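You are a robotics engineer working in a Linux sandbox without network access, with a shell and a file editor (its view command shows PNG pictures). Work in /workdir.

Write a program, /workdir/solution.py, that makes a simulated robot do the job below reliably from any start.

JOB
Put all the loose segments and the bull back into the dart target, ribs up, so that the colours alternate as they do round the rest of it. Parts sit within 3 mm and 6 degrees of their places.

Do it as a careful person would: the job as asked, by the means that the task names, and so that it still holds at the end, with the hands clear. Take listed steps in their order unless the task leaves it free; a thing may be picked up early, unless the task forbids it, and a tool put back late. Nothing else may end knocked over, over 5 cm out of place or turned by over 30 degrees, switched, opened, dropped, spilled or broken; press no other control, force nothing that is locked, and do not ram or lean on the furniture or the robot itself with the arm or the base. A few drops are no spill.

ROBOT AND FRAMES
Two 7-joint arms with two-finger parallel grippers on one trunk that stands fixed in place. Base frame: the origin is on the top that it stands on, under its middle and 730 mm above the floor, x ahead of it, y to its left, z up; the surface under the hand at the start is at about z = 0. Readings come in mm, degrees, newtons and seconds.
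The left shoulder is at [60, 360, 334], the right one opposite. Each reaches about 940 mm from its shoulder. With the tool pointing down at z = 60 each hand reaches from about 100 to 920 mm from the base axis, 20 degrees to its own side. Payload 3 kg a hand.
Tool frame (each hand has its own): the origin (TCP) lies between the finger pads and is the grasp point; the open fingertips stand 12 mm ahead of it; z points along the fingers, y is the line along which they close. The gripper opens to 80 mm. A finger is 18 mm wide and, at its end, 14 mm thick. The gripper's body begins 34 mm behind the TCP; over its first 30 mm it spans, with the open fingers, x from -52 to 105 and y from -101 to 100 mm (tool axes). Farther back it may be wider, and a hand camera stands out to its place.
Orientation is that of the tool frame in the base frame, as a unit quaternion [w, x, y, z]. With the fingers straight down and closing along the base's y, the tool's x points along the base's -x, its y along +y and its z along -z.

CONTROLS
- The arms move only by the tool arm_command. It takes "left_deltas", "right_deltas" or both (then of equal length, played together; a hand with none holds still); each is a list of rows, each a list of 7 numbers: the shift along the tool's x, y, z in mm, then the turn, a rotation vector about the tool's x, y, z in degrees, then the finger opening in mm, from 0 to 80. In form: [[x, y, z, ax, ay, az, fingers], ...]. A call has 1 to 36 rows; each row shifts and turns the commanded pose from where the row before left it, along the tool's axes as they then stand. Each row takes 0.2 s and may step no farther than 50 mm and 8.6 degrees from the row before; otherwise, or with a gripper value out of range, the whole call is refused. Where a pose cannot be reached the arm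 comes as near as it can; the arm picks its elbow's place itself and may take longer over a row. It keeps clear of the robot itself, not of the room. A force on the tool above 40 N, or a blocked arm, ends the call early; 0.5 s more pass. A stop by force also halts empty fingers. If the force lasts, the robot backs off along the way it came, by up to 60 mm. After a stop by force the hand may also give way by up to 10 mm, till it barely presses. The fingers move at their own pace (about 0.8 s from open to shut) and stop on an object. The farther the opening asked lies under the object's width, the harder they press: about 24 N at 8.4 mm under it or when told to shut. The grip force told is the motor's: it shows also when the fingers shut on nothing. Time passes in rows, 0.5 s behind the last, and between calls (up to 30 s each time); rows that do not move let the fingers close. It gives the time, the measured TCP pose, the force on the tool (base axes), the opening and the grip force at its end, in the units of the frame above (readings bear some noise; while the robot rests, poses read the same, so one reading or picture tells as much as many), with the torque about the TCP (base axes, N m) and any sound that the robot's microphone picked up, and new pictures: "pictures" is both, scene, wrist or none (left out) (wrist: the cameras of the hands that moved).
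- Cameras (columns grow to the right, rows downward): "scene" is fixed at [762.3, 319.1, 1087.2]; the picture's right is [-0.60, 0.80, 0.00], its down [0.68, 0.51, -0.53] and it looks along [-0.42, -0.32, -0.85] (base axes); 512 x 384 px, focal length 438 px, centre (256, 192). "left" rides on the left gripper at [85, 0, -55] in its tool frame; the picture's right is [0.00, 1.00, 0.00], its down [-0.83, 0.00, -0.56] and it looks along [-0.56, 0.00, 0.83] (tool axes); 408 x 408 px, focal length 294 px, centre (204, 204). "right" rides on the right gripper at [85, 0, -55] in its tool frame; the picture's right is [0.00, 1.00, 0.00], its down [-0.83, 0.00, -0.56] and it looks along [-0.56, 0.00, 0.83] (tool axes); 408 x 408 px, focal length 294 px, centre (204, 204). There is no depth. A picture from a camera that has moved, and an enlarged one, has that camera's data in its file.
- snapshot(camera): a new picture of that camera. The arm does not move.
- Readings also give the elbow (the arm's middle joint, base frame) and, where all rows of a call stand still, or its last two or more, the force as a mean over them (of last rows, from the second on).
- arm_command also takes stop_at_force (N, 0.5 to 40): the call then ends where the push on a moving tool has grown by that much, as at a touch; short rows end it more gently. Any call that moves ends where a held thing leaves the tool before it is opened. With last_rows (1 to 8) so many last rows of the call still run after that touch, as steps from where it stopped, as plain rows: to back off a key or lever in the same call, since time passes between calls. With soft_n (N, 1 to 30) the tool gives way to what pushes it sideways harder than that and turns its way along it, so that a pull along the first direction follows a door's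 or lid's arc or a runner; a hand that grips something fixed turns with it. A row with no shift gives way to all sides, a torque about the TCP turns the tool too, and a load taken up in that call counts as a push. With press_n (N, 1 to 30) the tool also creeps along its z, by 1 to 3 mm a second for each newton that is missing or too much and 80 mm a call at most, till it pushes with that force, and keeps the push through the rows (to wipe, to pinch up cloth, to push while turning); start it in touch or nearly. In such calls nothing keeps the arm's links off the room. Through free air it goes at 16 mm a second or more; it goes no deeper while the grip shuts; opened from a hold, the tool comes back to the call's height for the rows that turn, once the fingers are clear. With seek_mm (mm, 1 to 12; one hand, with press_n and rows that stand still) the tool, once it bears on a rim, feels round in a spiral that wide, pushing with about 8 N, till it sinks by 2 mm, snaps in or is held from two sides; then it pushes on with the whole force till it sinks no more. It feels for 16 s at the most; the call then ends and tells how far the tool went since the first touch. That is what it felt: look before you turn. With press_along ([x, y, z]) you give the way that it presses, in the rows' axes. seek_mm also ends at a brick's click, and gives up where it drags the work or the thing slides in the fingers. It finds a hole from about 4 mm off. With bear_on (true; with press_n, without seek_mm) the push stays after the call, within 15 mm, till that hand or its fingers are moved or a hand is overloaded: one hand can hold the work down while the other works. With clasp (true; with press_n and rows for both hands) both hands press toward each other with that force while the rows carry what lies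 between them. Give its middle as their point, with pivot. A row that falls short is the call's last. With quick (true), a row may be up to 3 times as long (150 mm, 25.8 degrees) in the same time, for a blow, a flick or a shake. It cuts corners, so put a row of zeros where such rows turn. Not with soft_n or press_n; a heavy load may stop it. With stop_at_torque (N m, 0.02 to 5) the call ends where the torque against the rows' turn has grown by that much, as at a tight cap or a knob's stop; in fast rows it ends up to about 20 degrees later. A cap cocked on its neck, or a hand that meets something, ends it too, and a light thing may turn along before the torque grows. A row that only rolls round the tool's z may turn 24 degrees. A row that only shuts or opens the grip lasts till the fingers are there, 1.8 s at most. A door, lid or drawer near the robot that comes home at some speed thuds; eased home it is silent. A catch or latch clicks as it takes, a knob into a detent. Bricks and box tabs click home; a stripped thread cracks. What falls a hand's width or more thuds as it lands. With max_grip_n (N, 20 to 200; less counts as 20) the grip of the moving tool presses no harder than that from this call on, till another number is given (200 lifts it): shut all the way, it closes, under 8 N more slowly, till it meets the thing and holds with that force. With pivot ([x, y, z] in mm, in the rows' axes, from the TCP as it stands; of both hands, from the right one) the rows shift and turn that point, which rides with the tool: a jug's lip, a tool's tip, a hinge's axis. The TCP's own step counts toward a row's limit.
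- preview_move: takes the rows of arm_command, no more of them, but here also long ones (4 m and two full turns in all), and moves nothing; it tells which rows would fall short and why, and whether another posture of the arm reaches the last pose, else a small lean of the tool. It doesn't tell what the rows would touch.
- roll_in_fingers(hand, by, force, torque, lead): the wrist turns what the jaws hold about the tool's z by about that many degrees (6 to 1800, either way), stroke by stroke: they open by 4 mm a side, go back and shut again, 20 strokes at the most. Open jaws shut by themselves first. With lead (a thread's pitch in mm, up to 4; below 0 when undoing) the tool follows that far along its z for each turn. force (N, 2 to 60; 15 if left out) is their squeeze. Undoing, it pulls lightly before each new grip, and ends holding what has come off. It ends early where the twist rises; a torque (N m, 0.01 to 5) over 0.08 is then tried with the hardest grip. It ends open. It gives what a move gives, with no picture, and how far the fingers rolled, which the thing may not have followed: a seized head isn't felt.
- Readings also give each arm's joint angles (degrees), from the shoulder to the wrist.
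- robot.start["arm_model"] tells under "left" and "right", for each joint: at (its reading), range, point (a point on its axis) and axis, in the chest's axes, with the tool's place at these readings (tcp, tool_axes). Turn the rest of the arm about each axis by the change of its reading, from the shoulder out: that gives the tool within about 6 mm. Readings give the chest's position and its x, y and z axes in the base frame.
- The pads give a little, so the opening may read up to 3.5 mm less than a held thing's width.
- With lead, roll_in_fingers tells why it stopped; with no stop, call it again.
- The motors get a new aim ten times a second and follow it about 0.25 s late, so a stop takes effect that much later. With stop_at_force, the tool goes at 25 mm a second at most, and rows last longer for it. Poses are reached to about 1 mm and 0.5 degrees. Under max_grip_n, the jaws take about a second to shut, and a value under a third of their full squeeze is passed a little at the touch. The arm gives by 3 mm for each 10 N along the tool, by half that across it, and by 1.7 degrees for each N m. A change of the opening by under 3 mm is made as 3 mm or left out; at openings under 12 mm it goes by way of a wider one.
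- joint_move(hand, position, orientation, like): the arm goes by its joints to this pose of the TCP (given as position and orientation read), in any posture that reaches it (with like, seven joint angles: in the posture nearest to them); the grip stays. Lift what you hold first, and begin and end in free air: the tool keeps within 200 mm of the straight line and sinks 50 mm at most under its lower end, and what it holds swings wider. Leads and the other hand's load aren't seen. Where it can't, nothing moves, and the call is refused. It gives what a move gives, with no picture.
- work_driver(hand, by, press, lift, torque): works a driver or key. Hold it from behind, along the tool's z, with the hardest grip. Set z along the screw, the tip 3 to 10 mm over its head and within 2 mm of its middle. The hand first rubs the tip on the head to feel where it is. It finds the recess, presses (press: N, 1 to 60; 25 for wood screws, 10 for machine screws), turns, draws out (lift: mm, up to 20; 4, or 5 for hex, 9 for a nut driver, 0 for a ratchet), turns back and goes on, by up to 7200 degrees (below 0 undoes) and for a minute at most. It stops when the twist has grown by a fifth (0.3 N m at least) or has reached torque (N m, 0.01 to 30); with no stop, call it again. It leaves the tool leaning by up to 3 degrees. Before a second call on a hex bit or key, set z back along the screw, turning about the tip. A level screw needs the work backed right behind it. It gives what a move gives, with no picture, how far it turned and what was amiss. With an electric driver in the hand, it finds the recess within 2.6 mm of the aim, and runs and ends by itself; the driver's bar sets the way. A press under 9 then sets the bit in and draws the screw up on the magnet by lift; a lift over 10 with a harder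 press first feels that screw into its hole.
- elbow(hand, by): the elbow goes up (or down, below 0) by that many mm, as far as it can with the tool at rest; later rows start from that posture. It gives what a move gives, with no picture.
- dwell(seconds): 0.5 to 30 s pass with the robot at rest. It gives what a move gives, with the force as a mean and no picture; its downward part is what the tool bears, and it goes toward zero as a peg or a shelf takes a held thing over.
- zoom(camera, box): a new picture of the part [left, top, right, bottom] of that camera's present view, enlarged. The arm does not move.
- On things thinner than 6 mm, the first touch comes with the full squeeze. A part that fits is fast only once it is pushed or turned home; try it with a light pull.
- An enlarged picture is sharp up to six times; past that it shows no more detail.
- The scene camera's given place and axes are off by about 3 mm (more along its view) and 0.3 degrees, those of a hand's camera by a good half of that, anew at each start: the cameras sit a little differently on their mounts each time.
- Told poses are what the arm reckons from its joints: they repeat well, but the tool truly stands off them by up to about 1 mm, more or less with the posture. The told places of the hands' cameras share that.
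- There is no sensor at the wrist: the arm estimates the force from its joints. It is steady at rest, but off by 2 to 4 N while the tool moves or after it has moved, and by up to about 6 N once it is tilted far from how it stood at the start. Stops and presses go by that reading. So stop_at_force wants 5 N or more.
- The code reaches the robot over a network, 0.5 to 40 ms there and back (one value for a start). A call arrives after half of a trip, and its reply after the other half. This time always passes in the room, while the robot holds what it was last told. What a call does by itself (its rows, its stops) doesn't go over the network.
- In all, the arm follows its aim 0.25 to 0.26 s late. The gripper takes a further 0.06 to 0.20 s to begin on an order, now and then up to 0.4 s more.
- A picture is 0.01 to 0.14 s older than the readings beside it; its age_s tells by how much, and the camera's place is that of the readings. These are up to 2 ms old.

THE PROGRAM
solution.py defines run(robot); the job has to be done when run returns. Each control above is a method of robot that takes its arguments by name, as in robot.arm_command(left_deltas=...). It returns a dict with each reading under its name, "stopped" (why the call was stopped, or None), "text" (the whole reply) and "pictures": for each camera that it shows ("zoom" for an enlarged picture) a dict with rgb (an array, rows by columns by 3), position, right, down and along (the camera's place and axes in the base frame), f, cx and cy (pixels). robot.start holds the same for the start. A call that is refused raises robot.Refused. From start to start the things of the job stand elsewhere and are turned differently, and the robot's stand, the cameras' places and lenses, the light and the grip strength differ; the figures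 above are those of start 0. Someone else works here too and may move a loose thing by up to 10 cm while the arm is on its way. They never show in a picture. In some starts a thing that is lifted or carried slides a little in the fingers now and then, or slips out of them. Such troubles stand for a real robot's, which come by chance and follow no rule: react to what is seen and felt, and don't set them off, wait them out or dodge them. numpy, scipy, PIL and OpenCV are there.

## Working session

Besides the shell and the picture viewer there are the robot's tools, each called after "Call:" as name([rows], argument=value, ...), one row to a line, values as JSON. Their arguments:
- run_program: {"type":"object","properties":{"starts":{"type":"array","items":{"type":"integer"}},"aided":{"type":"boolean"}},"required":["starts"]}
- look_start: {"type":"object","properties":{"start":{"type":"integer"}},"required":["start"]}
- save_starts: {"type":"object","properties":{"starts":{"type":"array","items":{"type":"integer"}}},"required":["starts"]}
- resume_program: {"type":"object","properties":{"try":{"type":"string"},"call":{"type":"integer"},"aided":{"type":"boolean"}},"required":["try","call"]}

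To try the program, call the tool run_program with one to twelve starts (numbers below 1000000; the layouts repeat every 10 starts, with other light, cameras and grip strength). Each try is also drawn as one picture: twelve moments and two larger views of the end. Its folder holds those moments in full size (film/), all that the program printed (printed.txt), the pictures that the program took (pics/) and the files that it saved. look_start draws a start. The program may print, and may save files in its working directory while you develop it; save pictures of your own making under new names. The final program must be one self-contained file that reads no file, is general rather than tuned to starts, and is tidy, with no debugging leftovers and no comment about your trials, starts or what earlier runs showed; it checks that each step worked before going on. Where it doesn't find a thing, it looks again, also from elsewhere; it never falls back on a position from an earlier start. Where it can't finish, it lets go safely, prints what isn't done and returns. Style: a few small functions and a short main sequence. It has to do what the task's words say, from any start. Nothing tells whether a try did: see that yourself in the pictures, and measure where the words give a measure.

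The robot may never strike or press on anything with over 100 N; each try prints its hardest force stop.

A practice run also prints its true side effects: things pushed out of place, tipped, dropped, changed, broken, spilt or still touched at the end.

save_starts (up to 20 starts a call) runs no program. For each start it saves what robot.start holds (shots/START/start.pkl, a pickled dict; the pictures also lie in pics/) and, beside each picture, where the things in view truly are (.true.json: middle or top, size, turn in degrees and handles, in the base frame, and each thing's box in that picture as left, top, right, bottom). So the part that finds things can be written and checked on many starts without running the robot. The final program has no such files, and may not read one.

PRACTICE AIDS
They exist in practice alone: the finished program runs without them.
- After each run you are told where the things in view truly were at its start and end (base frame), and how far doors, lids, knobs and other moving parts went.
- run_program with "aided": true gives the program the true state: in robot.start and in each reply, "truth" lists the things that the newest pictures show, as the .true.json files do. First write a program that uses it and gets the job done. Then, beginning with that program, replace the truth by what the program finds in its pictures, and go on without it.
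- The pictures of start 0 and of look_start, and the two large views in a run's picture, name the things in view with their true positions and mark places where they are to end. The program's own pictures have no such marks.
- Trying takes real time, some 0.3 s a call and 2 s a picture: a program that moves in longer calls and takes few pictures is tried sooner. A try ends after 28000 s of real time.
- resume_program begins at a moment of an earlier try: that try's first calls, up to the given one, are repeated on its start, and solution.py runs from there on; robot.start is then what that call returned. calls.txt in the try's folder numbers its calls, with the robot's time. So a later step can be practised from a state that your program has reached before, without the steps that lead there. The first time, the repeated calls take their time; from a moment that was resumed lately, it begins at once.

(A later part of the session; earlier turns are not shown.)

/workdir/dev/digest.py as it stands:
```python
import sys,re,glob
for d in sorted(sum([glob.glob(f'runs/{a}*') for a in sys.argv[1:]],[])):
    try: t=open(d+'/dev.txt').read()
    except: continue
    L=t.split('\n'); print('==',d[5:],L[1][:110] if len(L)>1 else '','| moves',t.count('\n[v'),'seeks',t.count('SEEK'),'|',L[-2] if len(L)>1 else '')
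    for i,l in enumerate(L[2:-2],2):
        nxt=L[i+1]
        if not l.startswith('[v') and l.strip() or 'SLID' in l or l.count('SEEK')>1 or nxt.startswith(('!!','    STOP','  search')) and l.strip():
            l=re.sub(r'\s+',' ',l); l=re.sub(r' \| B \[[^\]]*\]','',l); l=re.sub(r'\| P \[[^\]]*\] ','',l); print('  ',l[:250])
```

Call:
run_program(starts=[38,35,34])

```text
start 38: the program ran to its end; ended at 1048 s after 625 calls; force stops 0; side effects: none; picture: runs/027_start38/film.png
truly, at the start (base frame, mm): narrow segment middle [246.0, 267.0, 13.0], turned -92.0 degrees; short ring segment middle [434.0, -577.0, 13.0], turned -100.0 degrees; wide segment middle [98.0, 238.0, 13.0], turned -66.0 degrees; long ring segment middle [287.0, 207.0, 13.0], turned -23.0 degrees; narrow segment middle [308.0, -424.0, 13.0], turned 81.0 degrees; short ring segment middle [178.0, -285.0, 13.0], turned -35.0 degrees; wide segment middle [466.0, -383.0, 13.0], turned 47.0 degrees; long ring segment middle [145.0, -445.0, 13.0], turned -8.0 degrees; narrow segment middle [413.0, 203.0, 13.0], turned -144.0 degrees; short ring segment middle [414.0, 286.0, 13.0], turned -82.0 degrees; wide segment middle [366.0, -545.0, 13.0], turned 9.0 degrees; long ring segment middle [238.0, -353.0, 13.0], turned 40.0 degrees; narrow segment middle [275.0, 405.0, 13.0], turned -105.0 degrees; short ring segment middle [99.0, 56.0, 13.0], turned 79.0 degrees; wide segment middle [185.0, -542.0, 13.0], turned 140.0 degrees; long ring segment middle [499.0, 266.0, 13.0], turned -28.0 degrees
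truly, at the end (base frame, mm): narrow segment middle [336.0, -100.0, 21.0], turned 99.0 degrees; short ring segment middle [298.0, -38.0, 21.0], turned 64.0 degrees; wide segment middle [252.0, -114.0, 21.0], turned 99.0 degrees; long ring segment middle [233.0, -5.0, 21.0], turned 62.0 degrees; narrow segment middle [336.0, -80.0, 21.0], turned 81.0 degrees; short ring segment middle [287.0, -72.0, 21.0], turned 80.0 degrees; wide segment middle [251.0, -67.0, 21.0], turned 81.0 degrees; long ring segment middle [216.0, -60.0, 21.0], turned 81.0 degrees; narrow segment middle [343.0, -61.0, 21.0], turned 63.0 degrees; short ring segment middle [287.0, -108.0, 21.0], turned 98.0 degrees; wide segment middle [266.0, -21.0, 21.0], turned 63.0 degrees; long ring segment middle [215.0, -119.0, 21.0], turned 98.0 degrees; narrow segment middle [343.0, -119.0, 21.0], turned 117.0 degrees; short ring segment middle [298.0, -142.0, 21.0], turned 116.0 degrees; wide segment middle [266.0, -159.0, 21.0], turned 117.0 degrees; long ring segment middle [232.0, -177.0, 21.0], turned 117.0 degrees

start 35: the program ran to its end; ended at 1719 s after 957 calls; force stops 0; side effects: none; picture: runs/027_start35/film.png
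truly, at the start (base frame, mm): narrow segment middle [267.0, 609.0, 13.0], turned -85.0 degrees; short ring segment middle [462.0, -187.0, 13.0], turned 22.0 degrees; wide segment middle [162.0, 512.0, 13.0], turned 148.0 degrees; long ring segment middle [185.0, 388.0, 13.0], turned -5.0 degrees; narrow segment middle [340.0, -216.0, 13.0], turned -110.0 degrees; short ring segment middle [120.0, 10.0, 13.0], turned -67.0 degrees; wide segment middle [480.0, -79.0, 13.0], turned -26.0 degrees; long ring segment middle [210.0, -166.0, 13.0], turned 1.0 degrees; narrow segment middle [466.0, 478.0, 13.0], turned 178.0 degrees; short ring segment middle [282.0, 475.0, 13.0], turned -83.0 degrees; wide segment middle [180.0, -297.0, 13.0], turned -83.0 degrees; long ring segment middle [297.0, -92.0, 13.0], turned 18.0 degrees; narrow segment middle [107.0, 627.0, 13.0], turned -55.0 degrees; short ring segment middle [256.0, 404.0, 13.0], turned 105.0 degrees; wide segment middle [-22.0, -215.0, 13.0], turned -58.0 degrees; long ring segment middle [413.0, 541.0, 13.0], turned 98.0 degrees
truly, at the end (base frame, mm): narrow segment middle [292.0, 189.0, 21.0], turned 63.0 degrees; short ring segment middle [248.0, 212.0, 21.0], turned 63.0 degrees; wide segment middle [202.0, 136.0, 21.0], turned 99.0 degrees; long ring segment middle [182.0, 245.0, 21.0], turned 65.0 degrees; narrow segment middle [292.0, 130.0, 21.0], turned 117.0 degrees; short ring segment middle [248.0, 108.0, 21.0], turned 117.0 degrees; wide segment middle [202.0, 183.0, 21.0], turned 81.0 degrees; long ring segment middle [164.0, 189.0, 21.0], turned 82.0 degrees; narrow segment middle [286.0, 149.0, 21.0], turned 99.0 degrees; short ring segment middle [237.0, 142.0, 21.0], turned 99.0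 degrees; wide segment middle [215.0, 228.0, 21.0], turned 63.0 degrees; long ring segment middle [166.0, 131.0, 21.0], turned 99.0 degrees; narrow segment middle [286.0, 170.0, 21.0], turned 81.0 degrees; short ring segment middle [237.0, 177.0, 21.0], turned 80.0 degrees; wide segment middle [216.0, 91.0, 21.0], turned 117.0 degrees; long ring segment middle [183.0, 75.0, 21.0], turned 116.0 degrees
red short ring segment at 256, 403: the part slipped out
red short ring segment at 457, -185: the fingers don't hold the part
black wide segment at -20, -215: the right arm finds no clear way
black wide segment at -20, -216: the right arm finds no clear way
black wide segment at -20, -216: the right arm finds no clear way
black wide segment at -18, -215: the right arm finds no clear way
black wide segment at -19, -212: the part slipped out
green long ring segment at 487, -198: the part doesn't get down to the table

start 34: the program ran to its end; ended at 975 s after 598 calls; force stops 1, the hardest at 40 N; side effects: none; picture: runs/027_start34/film.png
truly, at the start (base frame, mm): narrow segment middle [415.0, 265.0, 13.0], turned -103.0 degrees; short ring segment middle [544.0, -658.0, 13.0], turned -40.0 degrees; wide segment middle [116.0, 31.0, 13.0], turned -45.0 degrees; long ring segment middle [338.0, 85.0, 13.0], turned -11.0 degrees; narrow segment middle [369.0, -549.0, 13.0], turned 60.0 degrees; short ring segment middle [310.0, -438.0, 13.0], turned -176.0 degrees; wide segment middle [467.0, -544.0, 13.0], turned -119.0 degrees; long ring segment middle [276.0, -570.0, 13.0], turned -18.0 degrees; narrow segment middle [434.0, 73.0, 13.0], turned -99.0 degrees; short ring segment middle [261.0, 134.0, 13.0], turned 103.0 degrees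; wide segment middle [323.0, -657.0, 13.0], turned -92.0 degrees; long ring segment middle [200.0, -415.0, 13.0], turned -9.0 degrees; narrow segment middle [104.0, 218.0, 13.0], turned -90.0 degrees; short ring segment middle [189.0, -12.0, 13.0], turned 40.0 degrees; wide segment middle [82.0, -546.0, 13.0], turned -55.0 degrees; long ring segment middle [486.0, 166.0, 13.0], turned 36.0 degrees
truly, at the end (base frame, mm): narrow segment middle [342.0, -161.0, 21.0], turned 63.0 degrees; short ring segment middle [298.0, -138.0, 21.0], turned 63.0 degrees; wide segment middle [251.0, -214.0, 21.0], turned 99.0 degrees; long ring segment middle [234.0, -105.0, 21.0], turned 63.0 degrees; narrow segment middle [336.0, -180.0, 21.0], turned 81.0 degrees; short ring segment middle [287.0, -172.0, 21.0], turned 81.0 degrees; wide segment middle [252.0, -166.0, 21.0], turned 81.0 degrees; long ring segment middle [233.0, -275.0, 21.0], turned 117.0 degrees; narrow segment middle [336.0, -200.0, 21.0], turned 99.0 degrees; short ring segment middle [288.0, -208.0, 21.0], turned 99.0 degrees; wide segment middle [265.0, -122.0, 21.0], turned 63.0 degrees; long ring segment middle [215.0, -220.0, 21.0], turned 98.0 degrees; narrow segment middle [342.0, -220.0, 21.0], turned 117.0 degrees; short ring segment middle [298.0, -242.0, 21.0], turned 117.0 degrees; wide segment middle [266.0, -259.0, 21.0], turned 117.0 degrees; long ring segment middle [215.0, -161.0, 21.0], turned 81.0 degrees
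```

```bash
cd /workdir && python dev/digest.py 027 | cut -c1-230; python dev/bias.py 027 2>/dev/null | head -12; grep -n "^4[0-9][0-9] .* r .*goal \[ *45[0-9].* 29\. " runs/027_start35/calls_dev.txt | cut -c1-220 | head -20
```

```text
== 027_start34 survey 10 views 18 parts 4 blocks [] | moves 23 seeks 1 | wall 478 cpu 88 robot 975
   [v10 t59 c39] black wide segment at 467, -543 r y90 l26>26 w24/36 c4.1 -> [ 249.7 -166.9] refit [ 1. -1.5 0.1] .97 .34 .31 .26 T0.6 w22.9 | P SLID [ 0. 1.4 -3. 0.8 0.3 0.1] 0.76 T0.5 T6.8
   [v58 t751 c471] black wide segment at 339, 86 l y180 l0>0 w8/20 c0.6 -> [ 264.2 -259.4] refit [-1.4 -0.2 0.4] .85 .38 .26 .36 T0.1 w7.0 | P SLID [-0.7 -0.2 -3.9 0.3 0.2 -0.2] 0.78 T0.8 T6.1
   [v65 t880 c542] green long ring segment at 198, -415 r y90 l54>54 w8/27 c10.6 -> [340.4 85.3] RELAY refit [ 0.7 -1.4 -0.3] .87 .14 .37 .15 T-0.1
    STOP 904 call 552 stopped in row 1 (right hand): the force on the tool passed its limit at 40 N (the readings are from after the stop); the commanded pose is now the measured one [ 199.9 -417.6 31.9] 7.3
    w7.3 T4.4
== 027_start35 survey 10 views 18 parts 4 blocks [] | moves 35 seeks 4 | wall 970 cpu 311 robot 1719
   [v45 t589 c355] red short ring segment at 256, 403 l y0 l42>42 w20/33 c9.9 -> [ 459.4 -184.7] RELAY refit [ 0.5 -0.6 -4.3] .81 .36 .47 .35 T-0.0 w19.2
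    STOP 626 call 372 stopped in row 1 (left hand): the held thing left the tool; the commanded pose is now the measured one [ 458.9 -184.1 77.8] 0.0
   !! red short ring segment at 256, 403: the part slipped out
    search red short ring segment at 459, -184 c 374 v 46
    locate 5 views 0.93
    inspect [ 458.6 -184.5 22. ] True v 52 [ 458.2 -184.8 13. ] x,z [-10. -0.1 0. ] [ 0. 0. 10.]
   [v52 t663 c393] red short ring segment at 458, -185 r y90 l0>0 w8/20 c0.0 -> [235.1 176.1] refit [0.4 0.2 0.5] .80 .19 .54 .20 T-0.1
   !! red short ring segment at 457, -185: the fingers don't hold the part
    search red short ring segment at 457, -185 c 401 v 53
    locate 5 views 0.93
    inspect [ 458.9 -185. 22. ] True v 59 [ 458.6 -185. 13. ] x,z [-10. -0.1 0. ] [ 0. 0. 10.]
   [v73 t965 c558] black wide segment at -20, -215 r y270 l42>42 w53/65 c10.9 -> [ 455.1 -180.3] RELAY
   !! black wide segment at -20, -215: the right arm finds no clear way
    search black wide segment at -20, -215 c 560 v 73
    locate 2 views 0.98
    inspect [ -14. -212. 22.] True v 76 [ -20.5 -216.5 13. ] x,z [8.5 5.3 0. ] [ 0. 0. 10.]
   [v76 t1016 c581] black wide segment at -20, -216 r y270 l50>50 w53/65 c21.3 -> [ 455.1 -180.3] RELAY refit [-0.4 -0.1 0.2] .97 .32 .31 .32 T0.5 w52.2
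   !! black wide segment at -20, -216: the right arm finds no clear way
    T3.5
    search black wide segment at -20, -216 c 594 v 77
    locate 2 views 0.98
    inspect [ -18.8 -214. 22. ] True v 80 [ -20.4 -215.7 13. ] x,z [8.5 5.3 0. ] [ 0. 0. 10.]
   [v80 t1056 c602] black wide segment at -20, -215 r y254 l55>54 w40/53 c29.6 -> [ 455.1 -180.3] RELAY refit [-0.1 -0.2 -0. ] .97 .30 .32 .30 T-0.4 w39.0
   !! black wide segment at -20, -216: the right arm finds no clear way
    T3.3
    search black wide segment at -20, -215 c 615 v 81
    locate 2 views 0.98
    inspect [ -16.8 -212.6 22. ] True v 84 [ -18.5 -214.7 13. ] x,z [8.7 4.9 0. ] [ 0. 0. 10.]
   [v84 t1094 c623] black wide segment at -18, -214 r y285 l55>54 w25/38 c28.7 -> [ 455.1 -180.3] RELAY refit [-0.4 -0.2 -0.2] .98 .36 .32 .35 T0.3 w24.0
   !! black wide segment at -18, -215: the right arm finds no clear way
    T3.3
    search black wide segment at -18, -214 c 636 v 85
    locate 2 views 0.98
    inspect [ -16.6 -211.6 22. ] True v 88 [ -18.6 -213.1 13. ] x,z [8.6 5. 0. ] [ 0. 0. 10.]
   [v88 t1133 c644] black wide segment at -18, -213 l y199 l51>50 w53/68 c22.9 -> [ 455.1 -180.3] RELAY refit [-0.1 1.4 -0.4] .87 .44 .36 .43 T-0.4 w51.2
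    STOP 1179 call 662 stopped (left hand): the held thing left the tool; the commanded pose is now the measured one [ 266.6 -218.4 65.9] 0.0
   !! black wide segment at -19, -212: the part slipped out
    search black wide segment at 255, -230 c 664 v 89
    locate 5 views 0.97
    inspect [ 196.6 -240. 22. ] True v 95 [ 193.2 -238.1 13. ] x,z [ 5.3 -8.5 0. ] [ 0. 0. 10.]
   [v95 t1220 c690] black wide segment at 194, -239 l y90 l-21>-21 w24/36 c2.5 -> [214. 89.2] refit [-0.4 2.5 -0.2] .94 .38 .32 .32 T0.6 w23.2 0.44 T13.3 SEEK [-2.6 2.7 4.8] | P SLID [-0.2 3.3 0.2 10.6 0.7 -0.7] 0.45 T13.5 SEEK [-
   [v100 t1323 c742] green long ring segment at 458, -180 r y180 l-13>-13 w20/32 c2.1 -> [180.9 243.2] refit [-0. 0. -0.] .04 .02 .04 .02
    search green long ring segment at 458, -180 c 749 v 101
    locate 5 views -1.02
    inspect [ 458.7 -180.8 22. ] False v 107 x,z [-5. 8.7 0. ] [ 0. 0. 10.]
    SOUND heard: thud
    locate 5 views 0.92
    inspect [395.6 157.6 22. ] True v 113 [386. 160.4 36.2] x,z [ -0.9 -10. -0. ] [ 0.1 0. -10. ]
   [v113 t1390 c780] green long ring segment at 386, 159 r y90 l-33>62 w15/28 c30.4 -> [ 455.1 -180.3] RELAY T0.5 T0.1 w14.6 T3.6
    search green long ring segment at 455, -180 c 800 v 113
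    locate 5 views 0.96
    inspect [ 481.9 -207.6 22. ] True v 119 [ 481.2 -209.8 7. ] x,z [-0.1 -0.2 10. ] [-4.5 -8.9 -0.2]
   [v119 t1459 c814] green long ring segment at 487, -198 r y1 l-34>50 w58/70 c11.6 -> [ 481.2 -209.8] RELAY T1.3 T0.4 w57.2
    STOP 1496 call 830 stopped in row 1 (right hand): the held thing left the tool; the commanded pose is now the measured one [ 486.9 -206.4 63.3] 21.8
    T50.7
   !! green long ring segment at 487, -198: the part doesn't get down to the table
    search green long ring segment at 482, -210 c 833 v 119
    locate 5 views 0.97
    inspect [ 526.3 -190.9 22. ] True v 125 [ 526.6 -187.1 6.7] x,z [ 0.1 0. -10. ] [-6.4 7.6 -0. ]
   [v125 t1523 c849] green long ring segment at 535, -197 l y110 l-34>50 w57/69 c9.9 -> [ 458.2 -179.9] RELAY T0.4 T0.3 w56.0 T3.6
    search green long ring segment at 458, -180 c 870 v 125
    locate 5 views 0.96
    inspect [ 457.7 -179.7 22. ] True v 131 [ 457.7 -179. 13. ] x,z [-8.7 -5. 0. ] [ 0. 0. 10.]
   [v131 t1599 c888] green long ring segment at 457, -179 r y180 l-13>-13 w20/32 c1.9 -> [180.9 243.2] refit [-1. -0.4 0.3] .72 .14 .45 .12 T0.3 w19.2 | P SLID [ 0.2 0.1 -3.3 0.5 0.1 -1.2] 0.73 T0.6 T6.6
== 027_start38 survey 10 views 19 parts 4 blocks ['black narrow segment at 178, -28 0.27'] | moves 24 seeks 4 | wall 538 cpu 118 robot 1048
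   [v23 t234 c146] black narrow segment at 296, -422 l y270 l-21>-21 w24/36 c2.0 -> [ 330.2 -124.6] refit [ 0. -0. 0.] .10 .02 .07 .02
    search black narrow segment at 296, -422 c 154 v 24
    locate 5 views 0.94
    inspect [ 366.9 -441.8 22. ] True v 30 [ 384.3 -444.6 13. ] x,z [-9.8 2. 0. ] [ 0. 0. 10.]
54 seeks 8
pre miss [-0.01 -0.06] [0.33 0.42]
miss at contact (seek) [-0.18  0.17] [0.74 0.37] none [0.16 0.07] [0.51 0.34]
final (seek ok) 7 [ 0.03 -0.1 ] [0.71 0.17]
bull plug 3 3 final [ 0.1  -0.05] [0.24 0.22] all [ 0.1  -0.05]
bull ring 3 1 final [-1.05 -0.24] [0. 0.] all [-0.38  0.1 ]
long ring segment 12 1 final [ 1.3  -0.08] [0. 0.] all [0.17 0.09]
narrow segment 12 1 final [-0.67 -0.21] [0. 0.] all [0.41 0.14]
short ring segment 12 1 final [ 0.31 -0.04] [0. 0.] all [ 0.06 -0.01]
wide segment 12 1 final [nan nan] [nan nan] all [0.27 0.01]
('34', 'l') 11 0 all [0.2  0.11]
('34', 'r') 7 1 all [0.46 0.08]
347:400 677.8 r arm_command {} goal [ 457.2 -185.    29.   128.2 -126.3   -0. ] miss [ 0.4 -0.1 -0.1] 0.2 q [ 22.7  21.6   0.8 147.5  -1.3  11.1 -66.2] F [0.2, 0.6, 2.3] w 21.6 
361:421 720.5 r arm_command {'stop_at_force': 5} goal [ 457.1 -184.7   29.   126.4  128.1    0. ] miss [ 0.  -0.6  0.4] 0.3 q [ 49.4  23.6 -19.1 145.9  33.   13.9  89. ] F [-0.5, 1.3, 0.7] w 19.8 
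362:422 721.6 r arm_command {} goal [ 457.1 -184.7   29.   126.4  128.1    0. ] miss [ 0.  -0.7  0.5] 0.3 q [ 49.4  23.5 -19.2 145.9  32.9  13.9  89. ] F [-0.3, 1.2, 1.6] w 7.4 
363:423 722.3 r arm_command {} goal [ 457.1 -184.7   29.   126.4  128.1    0. ] miss [ 0.  -0.7  0.5] 0.3 q [ 49.4  23.5 -19.2 145.9  32.9  13.9  89. ] F [-0.3, 1.3, 1.6] w 7.4 
429:496 863.1 r arm_command {'stop_at_force': 5} goal [ 458.5 -179.4   29.    90.9 -155.4   -0. ] miss [ 0.2 -0.1  0.5] 0.2 q [ 23.6  21.7   0.5 147.1  -1.5  11.2 -35. ] F [-1.3, 0.8, 1.7] w 20.4 
430:497 864.0 r arm_command {} goal [ 458.5 -179.4   29.    90.9 -155.4   -0. ] miss [ 0.2 -0.1  0.6] 0.2 q [ 23.5  21.7   0.6 147.1  -1.5  11.2 -35. ] F [-1.2, 0.9, 2.2] w 7.2 
431:498 864.7 r arm_command {} goal [ 458.5 -179.4   29.    90.9 -155.4   -0. ] miss [ 0.2 -0.1  0.6] 0.2 q [ 23.5  21.7   0.6 147.1  -1.5  11.2 -35. ] F [-1.2, 0.8, 2.3] w 7.2 
```

```bash
cd /workdir && grep -n "green long" runs/027_start35/dev.txt | sed -E 's/\s+/ /g' | cut -c1-300; sed -n '/^\[v95/,/^\[v113/p' runs/027_start35/dev.txt | sed -E 's/\s+/ /g' | cut -c1-400; awk '$1>=722 && $1<=775' runs/027_start35/calls_dev.txt | sed -E 's/\s+/ /g' | cut -c1-230
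```

```text
10:[v28 t305 c188] green long ring segment at 297, -92 r y90 l13>13 w8/20 c1.4 -> [163.2 128.4] refit [ 0. 1.2 -0.1] .79 .19 .51 .19 T-0.9 w7.2 | P [ 0.1 -1.1 0.5 -0.4 -0.2 -0.7] | P [ 0.1 0.6 0.8 -0.4 0. 0.6] | B [0.2 0. 0.7] 0.8 T0.6 T6.9
70:[v99 t1282 c722] green long ring segment at 186, 389 l y90 l51>50 w8/23 c16.3 -> [ 458.2 -179.9] RELAY refit [-0.1 0.7 0.9] .82 .14 .41 .16 T-0.6 w7.2 T1.9
71:[v100 t1323 c742] green long ring segment at 458, -180 r y180 l-13>-13 w20/32 c2.1 -> [180.9 243.2] refit [-0. 0. -0.] .04 .02 .04 .02
72: search green long ring segment at 458, -180 c 749 v 101
79:[v113 t1390 c780] green long ring segment at 386, 159 r y90 l-33>62 w15/28 c30.4 -> [ 455.1 -180.3] RELAY T0.5 T0.1 w14.6 T3.6
80: search green long ring segment at 455, -180 c 800 v 113
83:[v119 t1459 c814] green long ring segment at 487, -198 r y1 l-34>50 w58/70 c11.6 -> [ 481.2 -209.8] RELAY T1.3 T0.4 w57.2
86:!! green long ring segment at 487, -198: the part doesn't get down to the table
88: search green long ring segment at 482, -210 c 833 v 119
91:[v125 t1523 c849] green long ring segment at 535, -197 l y110 l-34>50 w57/69 c9.9 -> [ 458.2 -179.9] RELAY T0.4 T0.3 w56.0 T3.6
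92: search green long ring segment at 458, -180 c 870 v 125
95:[v131 t1599 c888] green long ring segment at 457, -179 r y180 l-13>-13 w20/32 c1.9 -> [180.9 243.2] refit [-1. -0.4 0.3] .72 .14 .45 .12 T0.3 w19.2 | P [ 0.5 -0. 1. 0. 0.3 -0. ] | P SLID [ 0.2 0.1 -3.3 0.5 0.1 -1.2] | B [0.3 1.1 1.2] 0.73 T0.6 T6.6
[v95 t1220 c690] black wide segment at 194, -239 l y90 l-21>-21 w24/36 c2.5 -> [214. 89.2] refit [-0.4 2.5 -0.2] .94 .38 .32 .32 T0.6 w23.2 | P [ 0. -1.1 -0.6 0.4 0.1 -0.1] | P [ 0.3 0.6 0.1 0.3 -0.3 0.8] | B [2.1 0.1 1.5] 0.44 T13.3 SEEK [-2.6 2.7 4.8] | P SLID [-0.2 3.3 0.2 10.6 0.7 -0.7] | B [2.1 0.2 1. ] 0.45 T13.5 SEEK [-1.4 1. -0.4] T5.8
[v99 t1282 c722] green long ring segment at 186, 389 l y90 l51>50 w8/23 c16.3 -> [ 458.2 -179.9] RELAY refit [-0.1 0.7 0.9] .82 .14 .41 .16 T-0.6 w7.2 T1.9
[v100 t1323 c742] green long ring segment at 458, -180 r y180 l-13>-13 w20/32 c2.1 -> [180.9 243.2] refit [-0. 0. -0.] .04 .02 .04 .02
 search green long ring segment at 458, -180 c 749 v 101
 locate 5 views -1.02
 inspect [ 458.7 -180.8 22. ] False v 107 x,z [-5. 8.7 0. ] [ 0. 0. 10.]
 SOUND heard: thud

 locate 5 views 0.92
 inspect [395.6 157.6 22. ] True v 113 [386. 160.4 36.2] x,z [ -0.9 -10. -0. ] [ 0.1 0. -10. ]
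[v113 t1390 c780] green long ring segment at 386, 159 r y90 l-33>62 w15/28 c30.4 -> [ 455.1 -180.3] RELAY T0.5 T0.1 w14.6 T3.6
722 1282.3 l arm_command {} goal [ 215.9 90.1 87.4 -142.2 87.5 26.4] miss [-0.3 0.5 0.1] 0.1 q [ 44. 2.6 16.1 157.9 -2.7 40.6 -180.7] F [1.7, -1.1, -1.7] w 0.0 
723 1291.9 l arm_command {} goal [ 215.9 90.1 87.4 -142.2 87.5 26.4] miss [-0.1 0.3 -0.1] 0.1 q [ 44. 2.7 16.1 157.8 -2.8 40.7 -180.6] F [1.7, -1.1, -1.6] w 79.6 
724 1294.1 l joint_move {} goal [ 307. 148.5 123. -167.7 0.4 -7.5] miss [-0.4 -0. -0.2] 0.2 q [ 32.4 -8.9 11.2 165.8 -21.6 29.6 -117.5] F [-1.0, 0.1, -1.3] w 79.6 
725 1296.4 l joint_move {} goal [350.3 212.4 158.1 150.8 89. 29.9] miss [-0.3 0.2 0.5] 0.4 q [ 20.5 -20.7 6.1 173.7 -41.9 19. -53.3] F [-0.3, -0.1, -0.5] w 79.6 
726 1297.6 l joint_move {} goal [ 302.5 338.7 95.9 -80.6 -135. -12.7] miss [-0.3 -0.4 0.1] 0.4 q [ 10.1 -8.9 1.5 171. -24.8 39.1 -27.6] F [0.5, -1.1, 0.0] w 79.6 
727 1299.0 l joint_move {} goal [ 194.1 389.8 80.3 -6.8 -128.8 -3.1] miss [ 0.1 -0. -0.3] 0.3 q [ 1.8 2.8 -5.5 168.3 -8.5 59.6 -2. ] F [0.3, 0.7, 1.0] w 79.6 
729 1300.5 l arm_command {} goal [ 193.4 390. 80.3 -5.7 -128.9 -2.6] miss [-0.5 -0.1 0.6] 0.3 q [ 1.5 2.6 -5.8 168.4 -8. 59.8 -1.9] F [0.7, 0.5, 0.6] w 23.4 
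730 1304.4 l arm_command {'stop_at_force': 5} goal [ 193.4 390. 32.3 -5.7 -128.9 -2.6] miss [-0.8 -0.3 -0.6] 0.3 q [ -1.9 15.6 -2.7 165.7 -8.9 49.6 -0.6] F [0.5, 0.4, 3.1] w 23.4 
731 1305.5 l arm_command {} goal [ 193.4 390. 32.3 -5.7 -128.9 -2.6] miss [-0.7 -0.3 -0.6] 0.3 q [ -1.9 15.6 -2.7 165.7 -8.9 49.6 -0.6] F [0.4, 0.5, 3.2] w 7.2 
732 1306.2 l arm_command {} goal [ 193.4 390. 32.3 -5.7 -128.9 -2.6] miss [-0.7 -0.3 -0.6] 0.3 q [ -1.9 15.6 -2.7 165.7 -8.9 49.6 -0.6] F [0.5, 0.4, 3.3] w 7.2 
733 1307.1 l arm_command {} goal [ 193.4 390. 80.3 -5.7 -128.9 -2.6] miss [-0.9 -0.4 0.3] 0.3 q [ -1.8 2.6 -2.5 168.5 -8.1 59.6 -1.7] F [-0.5, -0.2, -0.2] w 7.2 
734 1308.6 l joint_move {} goal [ 308. 332. 80.5 1.5 -129.3 0.7] miss [-0.1 -0.2 0.4] 0.1 q [ 1.6 14.1 2.2 148.1 3.6 68.4 2.2] F [-0.7, 1.3, 0.6] w 7.2 
735 1310.6 l joint_move {} goal [ 399.8 232.1 80.6 9.3 -129.2 4.3] miss [-0.3 0.7 0. ] 0.2 q [ 5.5 24.7 7. 129.2 13.7 74.7 11.7] F [-1.0, 2.6, 0.7] w 7.2 
736 1311.8 l joint_move {} goal [ 457.5 102.7 80.7 17.7 -128.7 8.3] miss [-0.2 0.5 -0.4] 0.2 q [ 12.3 34.8 10.3 112. 23.4 76.9 24.1] F [1.3, 2.3, 0.6] w 7.2 
737 1313.0 l joint_move {} goal [ 477.7 -39.2 80.8 26.2 -127.7 12.3] miss [-0.5 0.2 0.4] 0.1 q [20.7 44.1 13.1 96.7 31.8 74.7 37.5] F [-0.5, 1.0, -0.5] w 7.2 
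738 1314.9 l joint_move {} goal [ 464.9 -176.1 80.9 34.2 -126.3 16. ] miss [1.5 0.5 0.3] 0.2 q [30.9 52.8 14.2 82.1 38.3 69.7 50.2] F [-1.3, 0.1, 1.7] w 7.2 
739 1319.2 l arm_command {'stop_at_force': 5} goal [ 464.9 -176.1 29.9 34.2 -126.3 16. ] miss [1. 0.3 2. ] 0.2 q [31.4 58.8 14.1 79. 38. 67.6 48.3] F [0.3, 0.4, 2.7] w 7.2 stopped in row 18 (left hand): the force on the tool chang
740 1319.9 l arm_command {'stop_at_force': 5} goal [ 464.9 -176.1 29.9 34.2 -126.3 16. ] miss [0.7 0.6 1.9] 0.3 q [31.3 58.7 14.1 79.2 38.1 67.4 48.1] F [0.6, -0.5, 6.4] w 7.2 
741 1321.8 l arm_command {} goal [ 464.9 -176.1 29.9 34.2 -126.3 16. ] miss [-0.4 -0.5 -0.1] 0.3 q [31.6 58.7 14.1 79.5 38. 66.8 48.2] F [0.9, 0.2, 3.9] w 14.0 
742 1322.7 l arm_command {} goal [ 464.5 -176.6 77.8 34.4 -126.5 16.2] miss [-0.9 0.8 0. ] 0.2 q [30.9 52.8 14.5 82.8 38.1 68.7 50.1] F [1.0, 0.8, 0.8] w 14.0 
743 1324.6 l joint_move {} goal [ 565.3 2.3 236.4 28.4 -154. 7.4] miss [0.2 0.3 0.3] 0.2 q [28.6 25.8 1.3 95.9 19.3 73.8 42.8] F [-0.7, -2.1, -0.6] w 14.0 
744 1326.8 l joint_move {} goal [ 571.7 225.7 396.1 31.8 -169.7 -2.1] miss [ 0.6 -0.8 -0.1] 0.2 q [ 21.2 -0.8 -7.1 108.6 1.9 79.5 34.8] F [1.4, 0.8, 1.0] w 14.0 
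745 1328.3 l joint_move {} goal [ 478.7 440. 469.9 37.1 -175.2 -5.2] miss [ 0. -0.3 -0.4] 0.3 q [ 26.8 -27.4 -28.7 121.9 -15.9 84.5 26.6] F [0.2, -1.7, -0.1] w 14.0 
746 1329.9 l joint_move {} goal [359.1 580.2 425.1 -34.3 176.5 -0.7] miss [-0.3 -1.3 -0.3] 0.2 q [ 27.4 -54.6 -44.6 135.3 -34.6 89.6 19.9] F [0.9, -0.2, 0.4] w 14.0 
747 1333.0 r joint_move {} goal [ 499.6 -343.2 320.6 -84.1 156. 2.4] miss [-0.1 0.1 -0.2] 0.3 q [ 18.4 -19.6 -16.3 141.1 -3.6 55.8 -51.7] F [-0.7, 0.1, 0.7] w 79.6 
748 1335.3 r joint_move {} goal [ 458.4 -180.2 78.7 -149.5 86.3 17. ] miss [ 0.2 -0.4 -0.5] 0.3 q [ 11.7 13.6 11. 146.4 25.8 24.3 -121.3] F [-0.1, 1.8, 0.5] w 79.6 
750 1338.0 r joint_move {} goal [ 484.7 -144.6 150.9 97.3 -131.7 -24.5] miss [-0.7 0.1 -0.5] 0.2 q [ 19.7 13.5 3.3 128.2 14.3 57.5 -59.5] F [-0.3, 1.7, 0.1] w 79.6 
751 1340.1 r joint_move {} goal [ 496. -167.2 258.9 25.4 -144.1 7.8] miss [-0.2 -0.5 -0.5] 0.3 q [ 25.5 13.4 -2.5 110.1 1.9 90.5 2.3] F [-0.4, 1.9, 0.3] w 79.6 
753 1341.4 r joint_move {} goal [ 496. -167.2 128.9 25.4 -144.1 7.8] miss [ 0.5 0.2 -0.6] 0.2 q [ 21.9 24.8 1.4 114.5 1.2 74.9 2.6] F [0.1, 1.0, 1.7] w 79.6 
755 1344.1 r joint_move {} goal [ 496.3 -171.1 119.9 124.8 -104.4 -16.1] miss [ 0.4 -0.2 -0.3] 0.2 q [ 18.4 17.7 4.3 127.1 1.3 55.1 -78.5] F [-0.7, 1.1, 0.7] w 79.6 
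756 1346.8 r joint_move {} goal [ 491.9 -180.8 123.3 179.8 -0. -9.4] miss [0.4 0.2 0.5] 0.2 q [ 21.5 10.3 0.7 139.8 3.4 35.5 -160.8] F [-1.3, 1.1, 0.2] w 79.6 
758 1353.6 r joint_move {} goal [ 456.1 -165.9 127.6 -113.7 -135.5 -4. ] miss [0.4 0.1 0.2] 0.2 q [ 26.5 4.6 -0.6 149.4 9.4 25. 97.4] F [-1.2, 1.7, -0.4] w 79.6 
760 1356.0 r joint_move {} goal [ 425.5 -180.8 123.3 0. 174. 0. ] miss [ 0.1 -0.3 -0.1] 0.3 q [ 24. 0.4 1.4 158.3 -10.1 16.2 34.9] F [-0.5, 0.4, 0.7] w 79.6 
762 1359.8 r joint_move {} goal [ 464.5 -213.5 123.3 -134.8 113.1 7.1] miss [ 0.3 -0. 0.3] 0.1 q [ 13.8 4. 5.8 151.1 13.4 24.3 -92.6] F [0.5, 1.1, 0.6] w 79.6 
764 1367.1 r joint_move {} goal [ 485.9 -362. 341.1 -66.8 162.9 -3.4] miss [ 0. -0.6 -0. ] 0.1 q [ 20.7 -25.6 -19.5 143.1 -10.7 57. -36.5] F [-0.3, 1.9, -0.1] w 79.6 
765 1369.1 r joint_move {} goal [ 359.1 -580.1 425.2 34.3 176.5 0.7] miss [-0.1 -0.3 -0.5] 0.1 q [ 25. -52.7 -43.7 135.3 -32.9 88.3 17.8] F [-0.6, 1.4, 1.6] w 79.6 
766 1370.6 l joint_move {} goal [ 422.9 372. 444.9 -9. -167. -14.2] miss [ 0.3 -1.7 -0.8] 0.3 q [ 33.2 -30.1 -23.1 127.4 -18.5 95.1 8.8] F [-0.1, 1.0, 0.1] w 14.0 
767 1372.8 l joint_move {} goal [ 379.1 133. 356.9 -50.4 -138.4 -15.4] miss [0. 0.3 1.1] 0.2 q [ 36.8 -6. -0.2 119.6 -2.1 100.3 -3. ] F [1.0, -0.9, 0.0] w 14.0 
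768 1374.8 l arm_command {} goal [ 379.1 133. 356.9 -50.4 -138.4 -15.4] miss [-0.2 0.4 -0.1] 0.2 q [ 36.7 -6. -0.2 119.8 -2.1 100.2 -3. ] F [-1.0, -0.7, 0.8] w 80.0 
770 1376.5 l joint_move {} goal [ 426. 132.1 128.9 -50.4 -138.4 -15.4] miss [ 0.3 -0.3 -0.1] 0.3 q [ 34. 18.4 -0.5 124.8 -3.8 70.8 -4.1] F [0.0, 0.4, -0.1] w 80.0 
772 1379.1 l joint_move {} goal [ 427. 138.7 120.3 -133. -92.2 12.4] miss [ 0.3 -0.3 0.2] 0.4 q [ 27.6 11.5 3.3 136.5 -0.2 51.9 -79.5] F [-0.6, -0.8, 0.2] w 80.0 
773 1381.6 l joint_move {} goal [428.8 157.6 123.3 179.8 -0. -9.4] miss [-0.4 0.2 -0.1] 0.3 q [ 19.1 4.3 9.1 149. 3.7 32.2 -155.2] F [0.3, -1.1, -0.1] w 80.0 
775 1384.0 l joint_move {} goal [401.4 190.3 123.3 134.8 113.1 -7.1] miss [-0.1 0.3 0.1] 0.4 q [ 18.6 -2.7 8.3 160.4 17.2 21.2 -88.8] F [0.3, -0.4, 0.4] w 80.0 
```

```bash
cd /workdir && awk '$1>=556 && $1<=664' runs/027_start35/calls_dev.txt | sed -E 's/\s+/ /g; s/miss \[[^]]*\] [0-9.]+ //; s/F \[[^]]*\]//' | cut -c1-170 | grep -v "stop_at" | head -90
```

```text
558 965.3 r arm_command {} goal [213.7 228. 85. 175.1 -41.7 -0. ] q [ 43.7 36.6 32.2 113. -30.6 38.9 -58.3]  w 0.0 
559 977.8 r arm_command {} goal [213.7 228. 85. 175.1 -41.7 -0. ] q [ 43.7 36.7 32.3 113. -30.6 38.9 -58.3]  w 79.6 
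560 980.2 r arm_command {} goal [ 213.7 227.8 110. -175.1 41.2 -0.2] q [ 42.3 34. 34.2 113.4 -28.7 41.2 -59.9]  w 79.6 
561 984.4 r joint_move {} goal [ 498.3 -9. 294.6 -130.2 117.3 -38.9] q [ 35.2 4.3 10.1 120.7 -30.9 57.3 -33.3]  w 79.6 
562 986.7 r joint_move {} goal [ 516.4 -347.1 456. -45.6 165.1 -35.8] q [ 30.4 -24.9 -16.5 127.9 -32.1 73.2 -7.2]  w 79.6 
563 988.9 r joint_move {} goal [ 359.1 -580.1 425.2 34.3 176.5 0.7] q [ 24.8 -52.6 -43.5 135.5 -33. 87.9 17.8]  w 79.6 
564 991.2 l joint_move {} goal [ 433. 279.2 431.4 18.6 -171.4 15.1] q [ 36.2 -33. -23.8 133.1 -0.9 80.3 29. ]  w 57.2 
565 992.6 l joint_move {} goal [ 332.5 -12.7 348.2 12.5 -151.2 21.7] q [ 49.9 -12. -6.8 131.2 30.9 70.7 40. ]  w 57.2 
566 994.9 l joint_move {} goal [ 91. -175.2 231. 21.9 -124.5 11.2] q [ 63.2 9.2 9.8 129.5 64.6 61. 48.7]  w 57.2 
567 996.0 l arm_command {} goal [ 91. -175.2 231. 21.9 -124.5 11.2] q [ 63.1 9.4 9.8 129.3 64.4 61.3 49.2]  w 80.0 
569 997.8 l joint_move {} goal [ 331.8 -12.3 349.1 12.4 -150.5 21.8] q [ 46. -12. -3.5 131.2 32.3 71.4 38.7]  w 80.0 
570 999.3 l joint_move {} goal [ 432.8 279. 429.7 18.1 -170.8 15.6] q [ 37.2 -32.8 -25. 133.1 -0.5 80.3 28.4]  w 80.0 
571 1000.8 l joint_move {} goal [359.1 580.2 425.1 -34.3 176.5 -0.7] q [ 27.4 -54.9 -44.9 135.2 -34.5 89.5 19.4]  w 80.0 
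572 1005.3 r joint_move {} goal [ 304.9 -274.8 495.1 28.5 -174.1 -12.4] q [ 52.8 -58.8 -22.3 137.7 -10.4 97.3 20.5]  w 79.6 
573 1006.8 r joint_move {} goal [ 47. -186.5 522. 85.5 -146.1 -9.2] q [ 82.3 -66.4 -1.7 139.6 11. 108.2 24.2]  w 79.6 
574 1008.7 r joint_move {} goal [-139.4 -358. 493.8 128.8 -105. 7.3] q [119.6 -72.6 16.5 142.1 30.5 115.8 33.9]  w 79.6 
575 1010.3 r joint_move {} goal [ -90.3 -599.1 417.3 159.1 -58.8 30.6] q [145.9 -80.7 37.7 143.9 53.2 127.7 35.4]  w 79.6 
576 1011.8 r joint_move {} goal [-177.3 -415.6 390.8 149.2 -65.7 33.9] q [139.1 -54.7 25.8 148.7 33.1 108. 20.7]  w 79.6 
577 1013.2 r joint_move {} goal [-164.4 -250.4 268.6 146.5 -66.3 44.2] q [135.1 -28.1 11.7 154.1 12.3 86.9 8.4]  w 79.6 
578 1014.7 r joint_move {} goal [ -58.1 -174.9 120.4 145.2 -52.8 58.7] q [125.5 -2. 3.1 159.4 -8.5 66.2 -4.8]  w 79.6 
580 1016.0 r joint_move {} goal [ -80.8 -187.7 101.4 150.5 -26.5 76.7] q [139.7 8.6 1.6 153.6 -16.1 71.1 -5.7]  w 79.6 
582 1028.2 r joint_move {} goal [ -23.5 -211.6 64. 126.7 -70.1 59.1] q [117.7 9.5 2.5 162.1 -1.8 58.5 0.2]  w 79.6 
584 1029.6 r arm_command {} goal [ -23.8 -211.9 64. 126.8 -69.9 59.1] q [117.7 9.6 2.6 161.9 -1.9 58.6 0.2]  w 65.6 
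586 1035.1 r arm_command {} goal [ -23.8 -211.9 16. 126.8 -69.9 59.1] q [117.1 20.6 2.8 159.2 -3.4 50.3 1.2]  w 52.2 
587 1035.8 r arm_command {} goal [ -23.8 -211.9 16. 126.8 -69.9 59.1] q [117.1 20.6 2.8 159.2 -3.4 50.3 1.2]  w 52.2 
588 1037.5 r arm_command {} goal [ -23.8 -211.9 64. 126.8 -69.9 59.1] q [116. 9.4 4.2 161.9 -2.4 58.8 0.4]  w 52.2 
589 1040.1 r arm_command {} goal [ -23.5 -211.2 64.8 126.9 -69.8 59.3] q [116. 9.5 4.2 161.9 -2.4 58.8 0.4]  w 52.2 
590 1040.8 r joint_move {} goal [ -23.8 -211.9 64. 126.8 -69.9 59.1] q [116. 9.7 4.2 161.8 -2.5 58.6 0.5]  w 52.2 
593 1047.2 r arm_command {} goal [ -24. -211.2 16.6 126.9 -69.8 59.3] q [117.4 20.7 2.5 159. -3.3 50.4 1.1]  w 59.2 
594 1048.5 r arm_command {} goal [ -24. -211.2 96.6 126.9 -69.8 59.3] q [115.8 2. 4.8 163. -1.6 64.8 -0.2]  w 59.2 
595 1050.0 r joint_move {} goal [ -43.4 -186.9 177.6 140.2 -63.5 53.7] q [120.1 -16.9 5.1 162.4 -3.1 76. -5. ]  w 59.2 
596 1051.2 r joint_move {} goal [ -51.3 -190.5 258.9 152.2 -55.4 46.5] q [127.1 -35.6 2.2 161.7 -5.2 87.2 -9.7]  w 59.2 
597 1052.3 r arm_command {} goal [ -51.3 -190.5 258.9 152.2 -55.4 46.5] q [127. -35.5 2.2 161.7 -5.1 87.2 -9.7]  w 80.0 
599 1054.3 r joint_move {} goal [ -62.9 -177. 120.4 145.2 -52.8 58.7] q [123.7 -1.8 5.7 159. -7.6 66.4 -4.6]  w 80.0 
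601 1055.6 r joint_move {} goal [ -85.6 -189.7 101.4 150.5 -26.5 76.7] q [140.1 8.9 1.9 153.1 -15.7 71.4 -5.4]  w 80.0 
603 1067.3 r joint_move {} goal [ -30.2 -213.4 74.9 118.6 -77.5 69.8] q [118. 12.3 3.9 157.5 -1.5 66.9 10.1]  w 80.0 
605 1068.7 r arm_command {} goal [ -30.2 -213.6 74.9 118.6 -77.6 69.7] q [118. 12.3 3.9 157.5 -1.6 66.9 10. ]  w 53.0 
607 1074.2 r arm_command {} goal [ -30.2 -213.6 26.9 118.6 -77.6 69.7] q [117.4 22.6 4. 155. -2.8 59.3 11.1]  w 39.0 
608 1075.0 r arm_command {} goal [ -30.2 -213.6 26.9 118.6 -77.6 69.7] q [117.4 22.6 4. 155. -2.8 59.3 11.1]  w 39.0 
609 1075.8 r arm_command {} goal [ -30.2 -213.6 74.9 118.6 -77.6 69.7] q [116.3 12.1 5.5 157.7 -2. 66.9 10.4]  w 39.0 
610 1078.1 r arm_command {} goal [ -29.7 -213.9 75.1 118.6 -77.6 69.8] q [116.3 12.3 5.4 157.7 -1.9 66.9 10.4]  w 39.0 
611 1078.8 r joint_move {} goal [ -30.2 -213.6 74.9 118.6 -77.6 69.7] q [116.3 12.4 5.4 157.5 -2. 67. 10.4]  w 39.0 
614 1085.3 r arm_command {} goal [ -30.4 -212.7 27.3 118.4 -77.5 70. ] q [117.7 22.7 3.7 154.8 -2.7 59.4 10.9]  w 45.8 
615 1086.6 r arm_command {} goal [ -30.3 -212.7 107.3 118.4 -77.5 70. ] q [116.1 5.5 5.9 158.6 -1.2 72.6 9.8]  w 45.8 
616 1088.1 r joint_move {} goal [ -44.8 -188.1 184.6 136.2 -68.4 59. ] q [119.7 -15. 6. 160.1 -3.2 79.9 0.1]  w 45.8 
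617 1089.4 r joint_move {} goal [ -50.8 -189.4 258.9 152.2 -55.4 46.5] q [126.7 -35.5 2.5 161.6 -5.1 87.1 -10. ]  w 45.8 
618 1090.5 r arm_command {} goal [ -50.8 -189.4 258.9 152.2 -55.4 46.5] q [126.7 -35.5 2.5 161.6 -5.1 87.1 -10. ]  w 80.0 
620 1092.5 r joint_move {} goal [ -61. -175.5 120.4 145.2 -52.8 58.7] q [125.9 -1.8 3.1 159. -8.1 66.5 -4.8]  w 80.0 
622 1093.8 r joint_move {} goal [ -83.7 -188.2 101.4 150.5 -26.5 76.7] q [140.3 8.9 1.2 153.2 -15.9 71.3 -5.6]  w 80.0 
624 1107.5 r joint_move {} goal [ -19.1 -211.5 79.7 129.1 -57. 66.4] q [128.9 9.8 -5.4 159.5 -4.6 66.1 -5.1]  w 80.0 
626 1109.1 r arm_command {} goal [ -19.3 -211.8 79.7 128.9 -57.3 66.3] q [128.9 9.8 -5.4 159.5 -4.6 66.1 -5. ]  w 38.4 
628 1113.9 r arm_command {} goal [ -19.3 -211.8 31.7 128.9 -57.3 66.3] q [127.8 20.4 -4. 157. -4.2 58.1 -4.9]  w 24.0 
629 1114.6 r arm_command {} goal [ -19.3 -211.8 31.7 128.9 -57.3 66.3] q [127.8 20.4 -4. 157. -4.2 58.1 -4.9]  w 24.0 
630 1115.5 r arm_command {} goal [ -19.3 -211.8 79.7 128.9 -57.3 66.3] q [126.9 9.7 -3.5 159.6 -4.9 66. -4.7]  w 24.0 
631 1118.2 r arm_command {} goal [ -19. -212.1 79.9 128.9 -57. 66.3] q [127. 9.7 -3.5 159.6 -4.9 66.1 -4.7]  w 24.0 
632 1119.0 r joint_move {} goal [ -19.3 -211.8 79.7 128.9 -57.3 66.3] q [123. 9.7 0.2 159.5 -5.6 66.2 -4.1]  w 24.0 
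635 1124.9 r arm_command {} goal [ -19.8 -211.3 32.1 128.9 -57.2 66.3] q [122.2 20.4 0.8 156.9 -6.8 58.3 -2.9]  w 30.8 
636 1126.2 r arm_command {} goal [ -19.9 -211.4 110. 129.3 -56.6 66.5] q [120.9 2.8 3. 160.7 -5.7 71.5 -4.6]  w 30.8 
637 1127.6 r joint_move {} goal [ -40.3 -187.9 185.2 141.6 -56.7 57.6] q [121.1 -16.6 5.5 161.2 -5.2 79.3 -7.6]  w 30.8 
638 1128.9 r joint_move {} goal [ -49.1 -188.6 258.9 152.2 -55.4 46.5] q [126.8 -35.7 2. 161.7 -5.4 87.1 -10. ]  w 30.8 
639 1130.0 r arm_command {} goal [ -49.1 -188.6 258.9 152.2 -55.4 46.5] q [126.8 -35.6 2. 161.7 -5.4 87.1 -10. ]  w 79.6 
641 1132.0 r joint_move {} goal [ -60.8 -174.5 120.4 145.2 -52.8 58.7] q [123.4 -1.6 5.5 158.7 -8.3 66.6 -4.7]  w 79.6 
643 1133.3 r joint_move {} goal [ -83.5 -187.2 101.4 150.5 -26.5 76.7] q [139.3 8.8 2.1 153.2 -16.3 71.3 -5.5]  w 79.6 
645 1152.6 r joint_move {} goal [-105.2 -171.1 236.1 156.3 -27.2 62.7] q [129.3 -16.3 11.3 151.4 -9.6 87. -17. ]  w 79.6 
646 1154.0 r joint_move {} goal [ -85.9 -204.4 358.9 162.4 -26.8 50.2] q [127.5 -40.9 12.5 149.7 -4.6 102.8 -26.3]  w 79.6 
647 1155.4 r joint_move {} goal [ -50. -284.7 438.4 169.2 -25.8 40.5] q [118.2 -66.2 20.2 147.9 1.9 118.4 -39. ]  w 79.6 
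648 1156.9 r joint_move {} goal [ 111. -186.5 476.3 138.3 -107.5 19.8] q [ 88.8 -62.1 -1.9 143.5 -10.4 109. -18.6]  w 79.6 
649 1158.5 r joint_move {} goal [ 321.6 -292.8 473.7 64.2 -166.3 5.6] q [ 59.3 -58.8 -24. 139.1 -22.8 99.8 1.2]  w 79.6 
650 1160.3 r joint_move {} goal [ 359.1 -580.1 425.2 34.3 176.5 0.7] q [ 25.1 -52.6 -43.7 135.1 -32.8 88.6 17.9]  w 79.6 
651 1161.9 l joint_move {} goal [ 443.6 312.1 369.4 26.6 -166.9 10.6] q [ 45.8 -31.5 -37.2 136.9 -8. 76.7 34.6]  w 80.0 
652 1164.1 l joint_move {} goal [ 377.7 78.1 246.7 33.6 -151.3 6.3] q [ 59.9 -7.3 -26.2 138.8 20.3 63.5 47.8]  w 80.0 
653 1165.5 l joint_move {} goal [ 284. -86. 209.8 31.9 -140.6 20.4] q [ 68.3 4.5 -15. 134.9 51.2 53.6 42.4]  w 80.0 
654 1167.0 l joint_move {} goal [ 150.9 -186.7 149.2 38.5 -128.9 25.8] q [ 74.6 16.5 -2. 131. 82. 43.5 36.7]  w 80.0 
655 1168.4 l joint_move {} goal [ -3.9 -203.9 65.7 52.8 -119.6 21.9] q [ 84.1 28.7 7.8 127. 114.1 33.3 30.3]  w 80.0 
657 1170.6 l arm_command {} goal [ -4.6 -202.8 65.7 52.3 -119.7 21.7] q [ 84. 28.6 7.8 127.2 113.4 33.5 30.5]  w 68.0 
659 1176.1 l arm_command {} goal [ -4.6 -202.8 17.7 52.3 -119.7 21.7] q [ 83.8 36.1 7.5 123.4 117.3 34.9 24.3]  w 51.2 
660 1176.8 l arm_command {} goal [ -4.6 -202.8 17.7 52.3 -119.7 21.7] q [ 83.8 36.1 7.5 123.4 117.3 34.9 24.3]  w 51.2 
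661 1177.9 l arm_command {} goal [ -4.6 -202.8 65.7 52.3 -119.7 21.7] q [ 82.9 28.8 9.1 127.1 113.8 33.1 29.8]  w 51.2 
662 1179.2 l joint_move {} goal [ 355.2 -199.6 68.6 77.8 -109.1 35.1] q [ 67. 33.6 -1.7 118. 100.8 38.1 40. ]  w 0.0 stopped (left hand): the held thing left the tool; th
663 1180.9 l arm_command {} goal [ 266.6 -218.4 65.9 72.1 -113. 31.6] q [ 66.7 33.6 -1.5 118. 101. 38. 39.8]  w 14.0 
664 1181.8 l arm_command {} goal [ 266.2 -218.3 110.2 72. -112.9 31.7] q [ 66.1 27.5 -1.5 120.8 95.7 38.9 45.3]  w 14.0 
```

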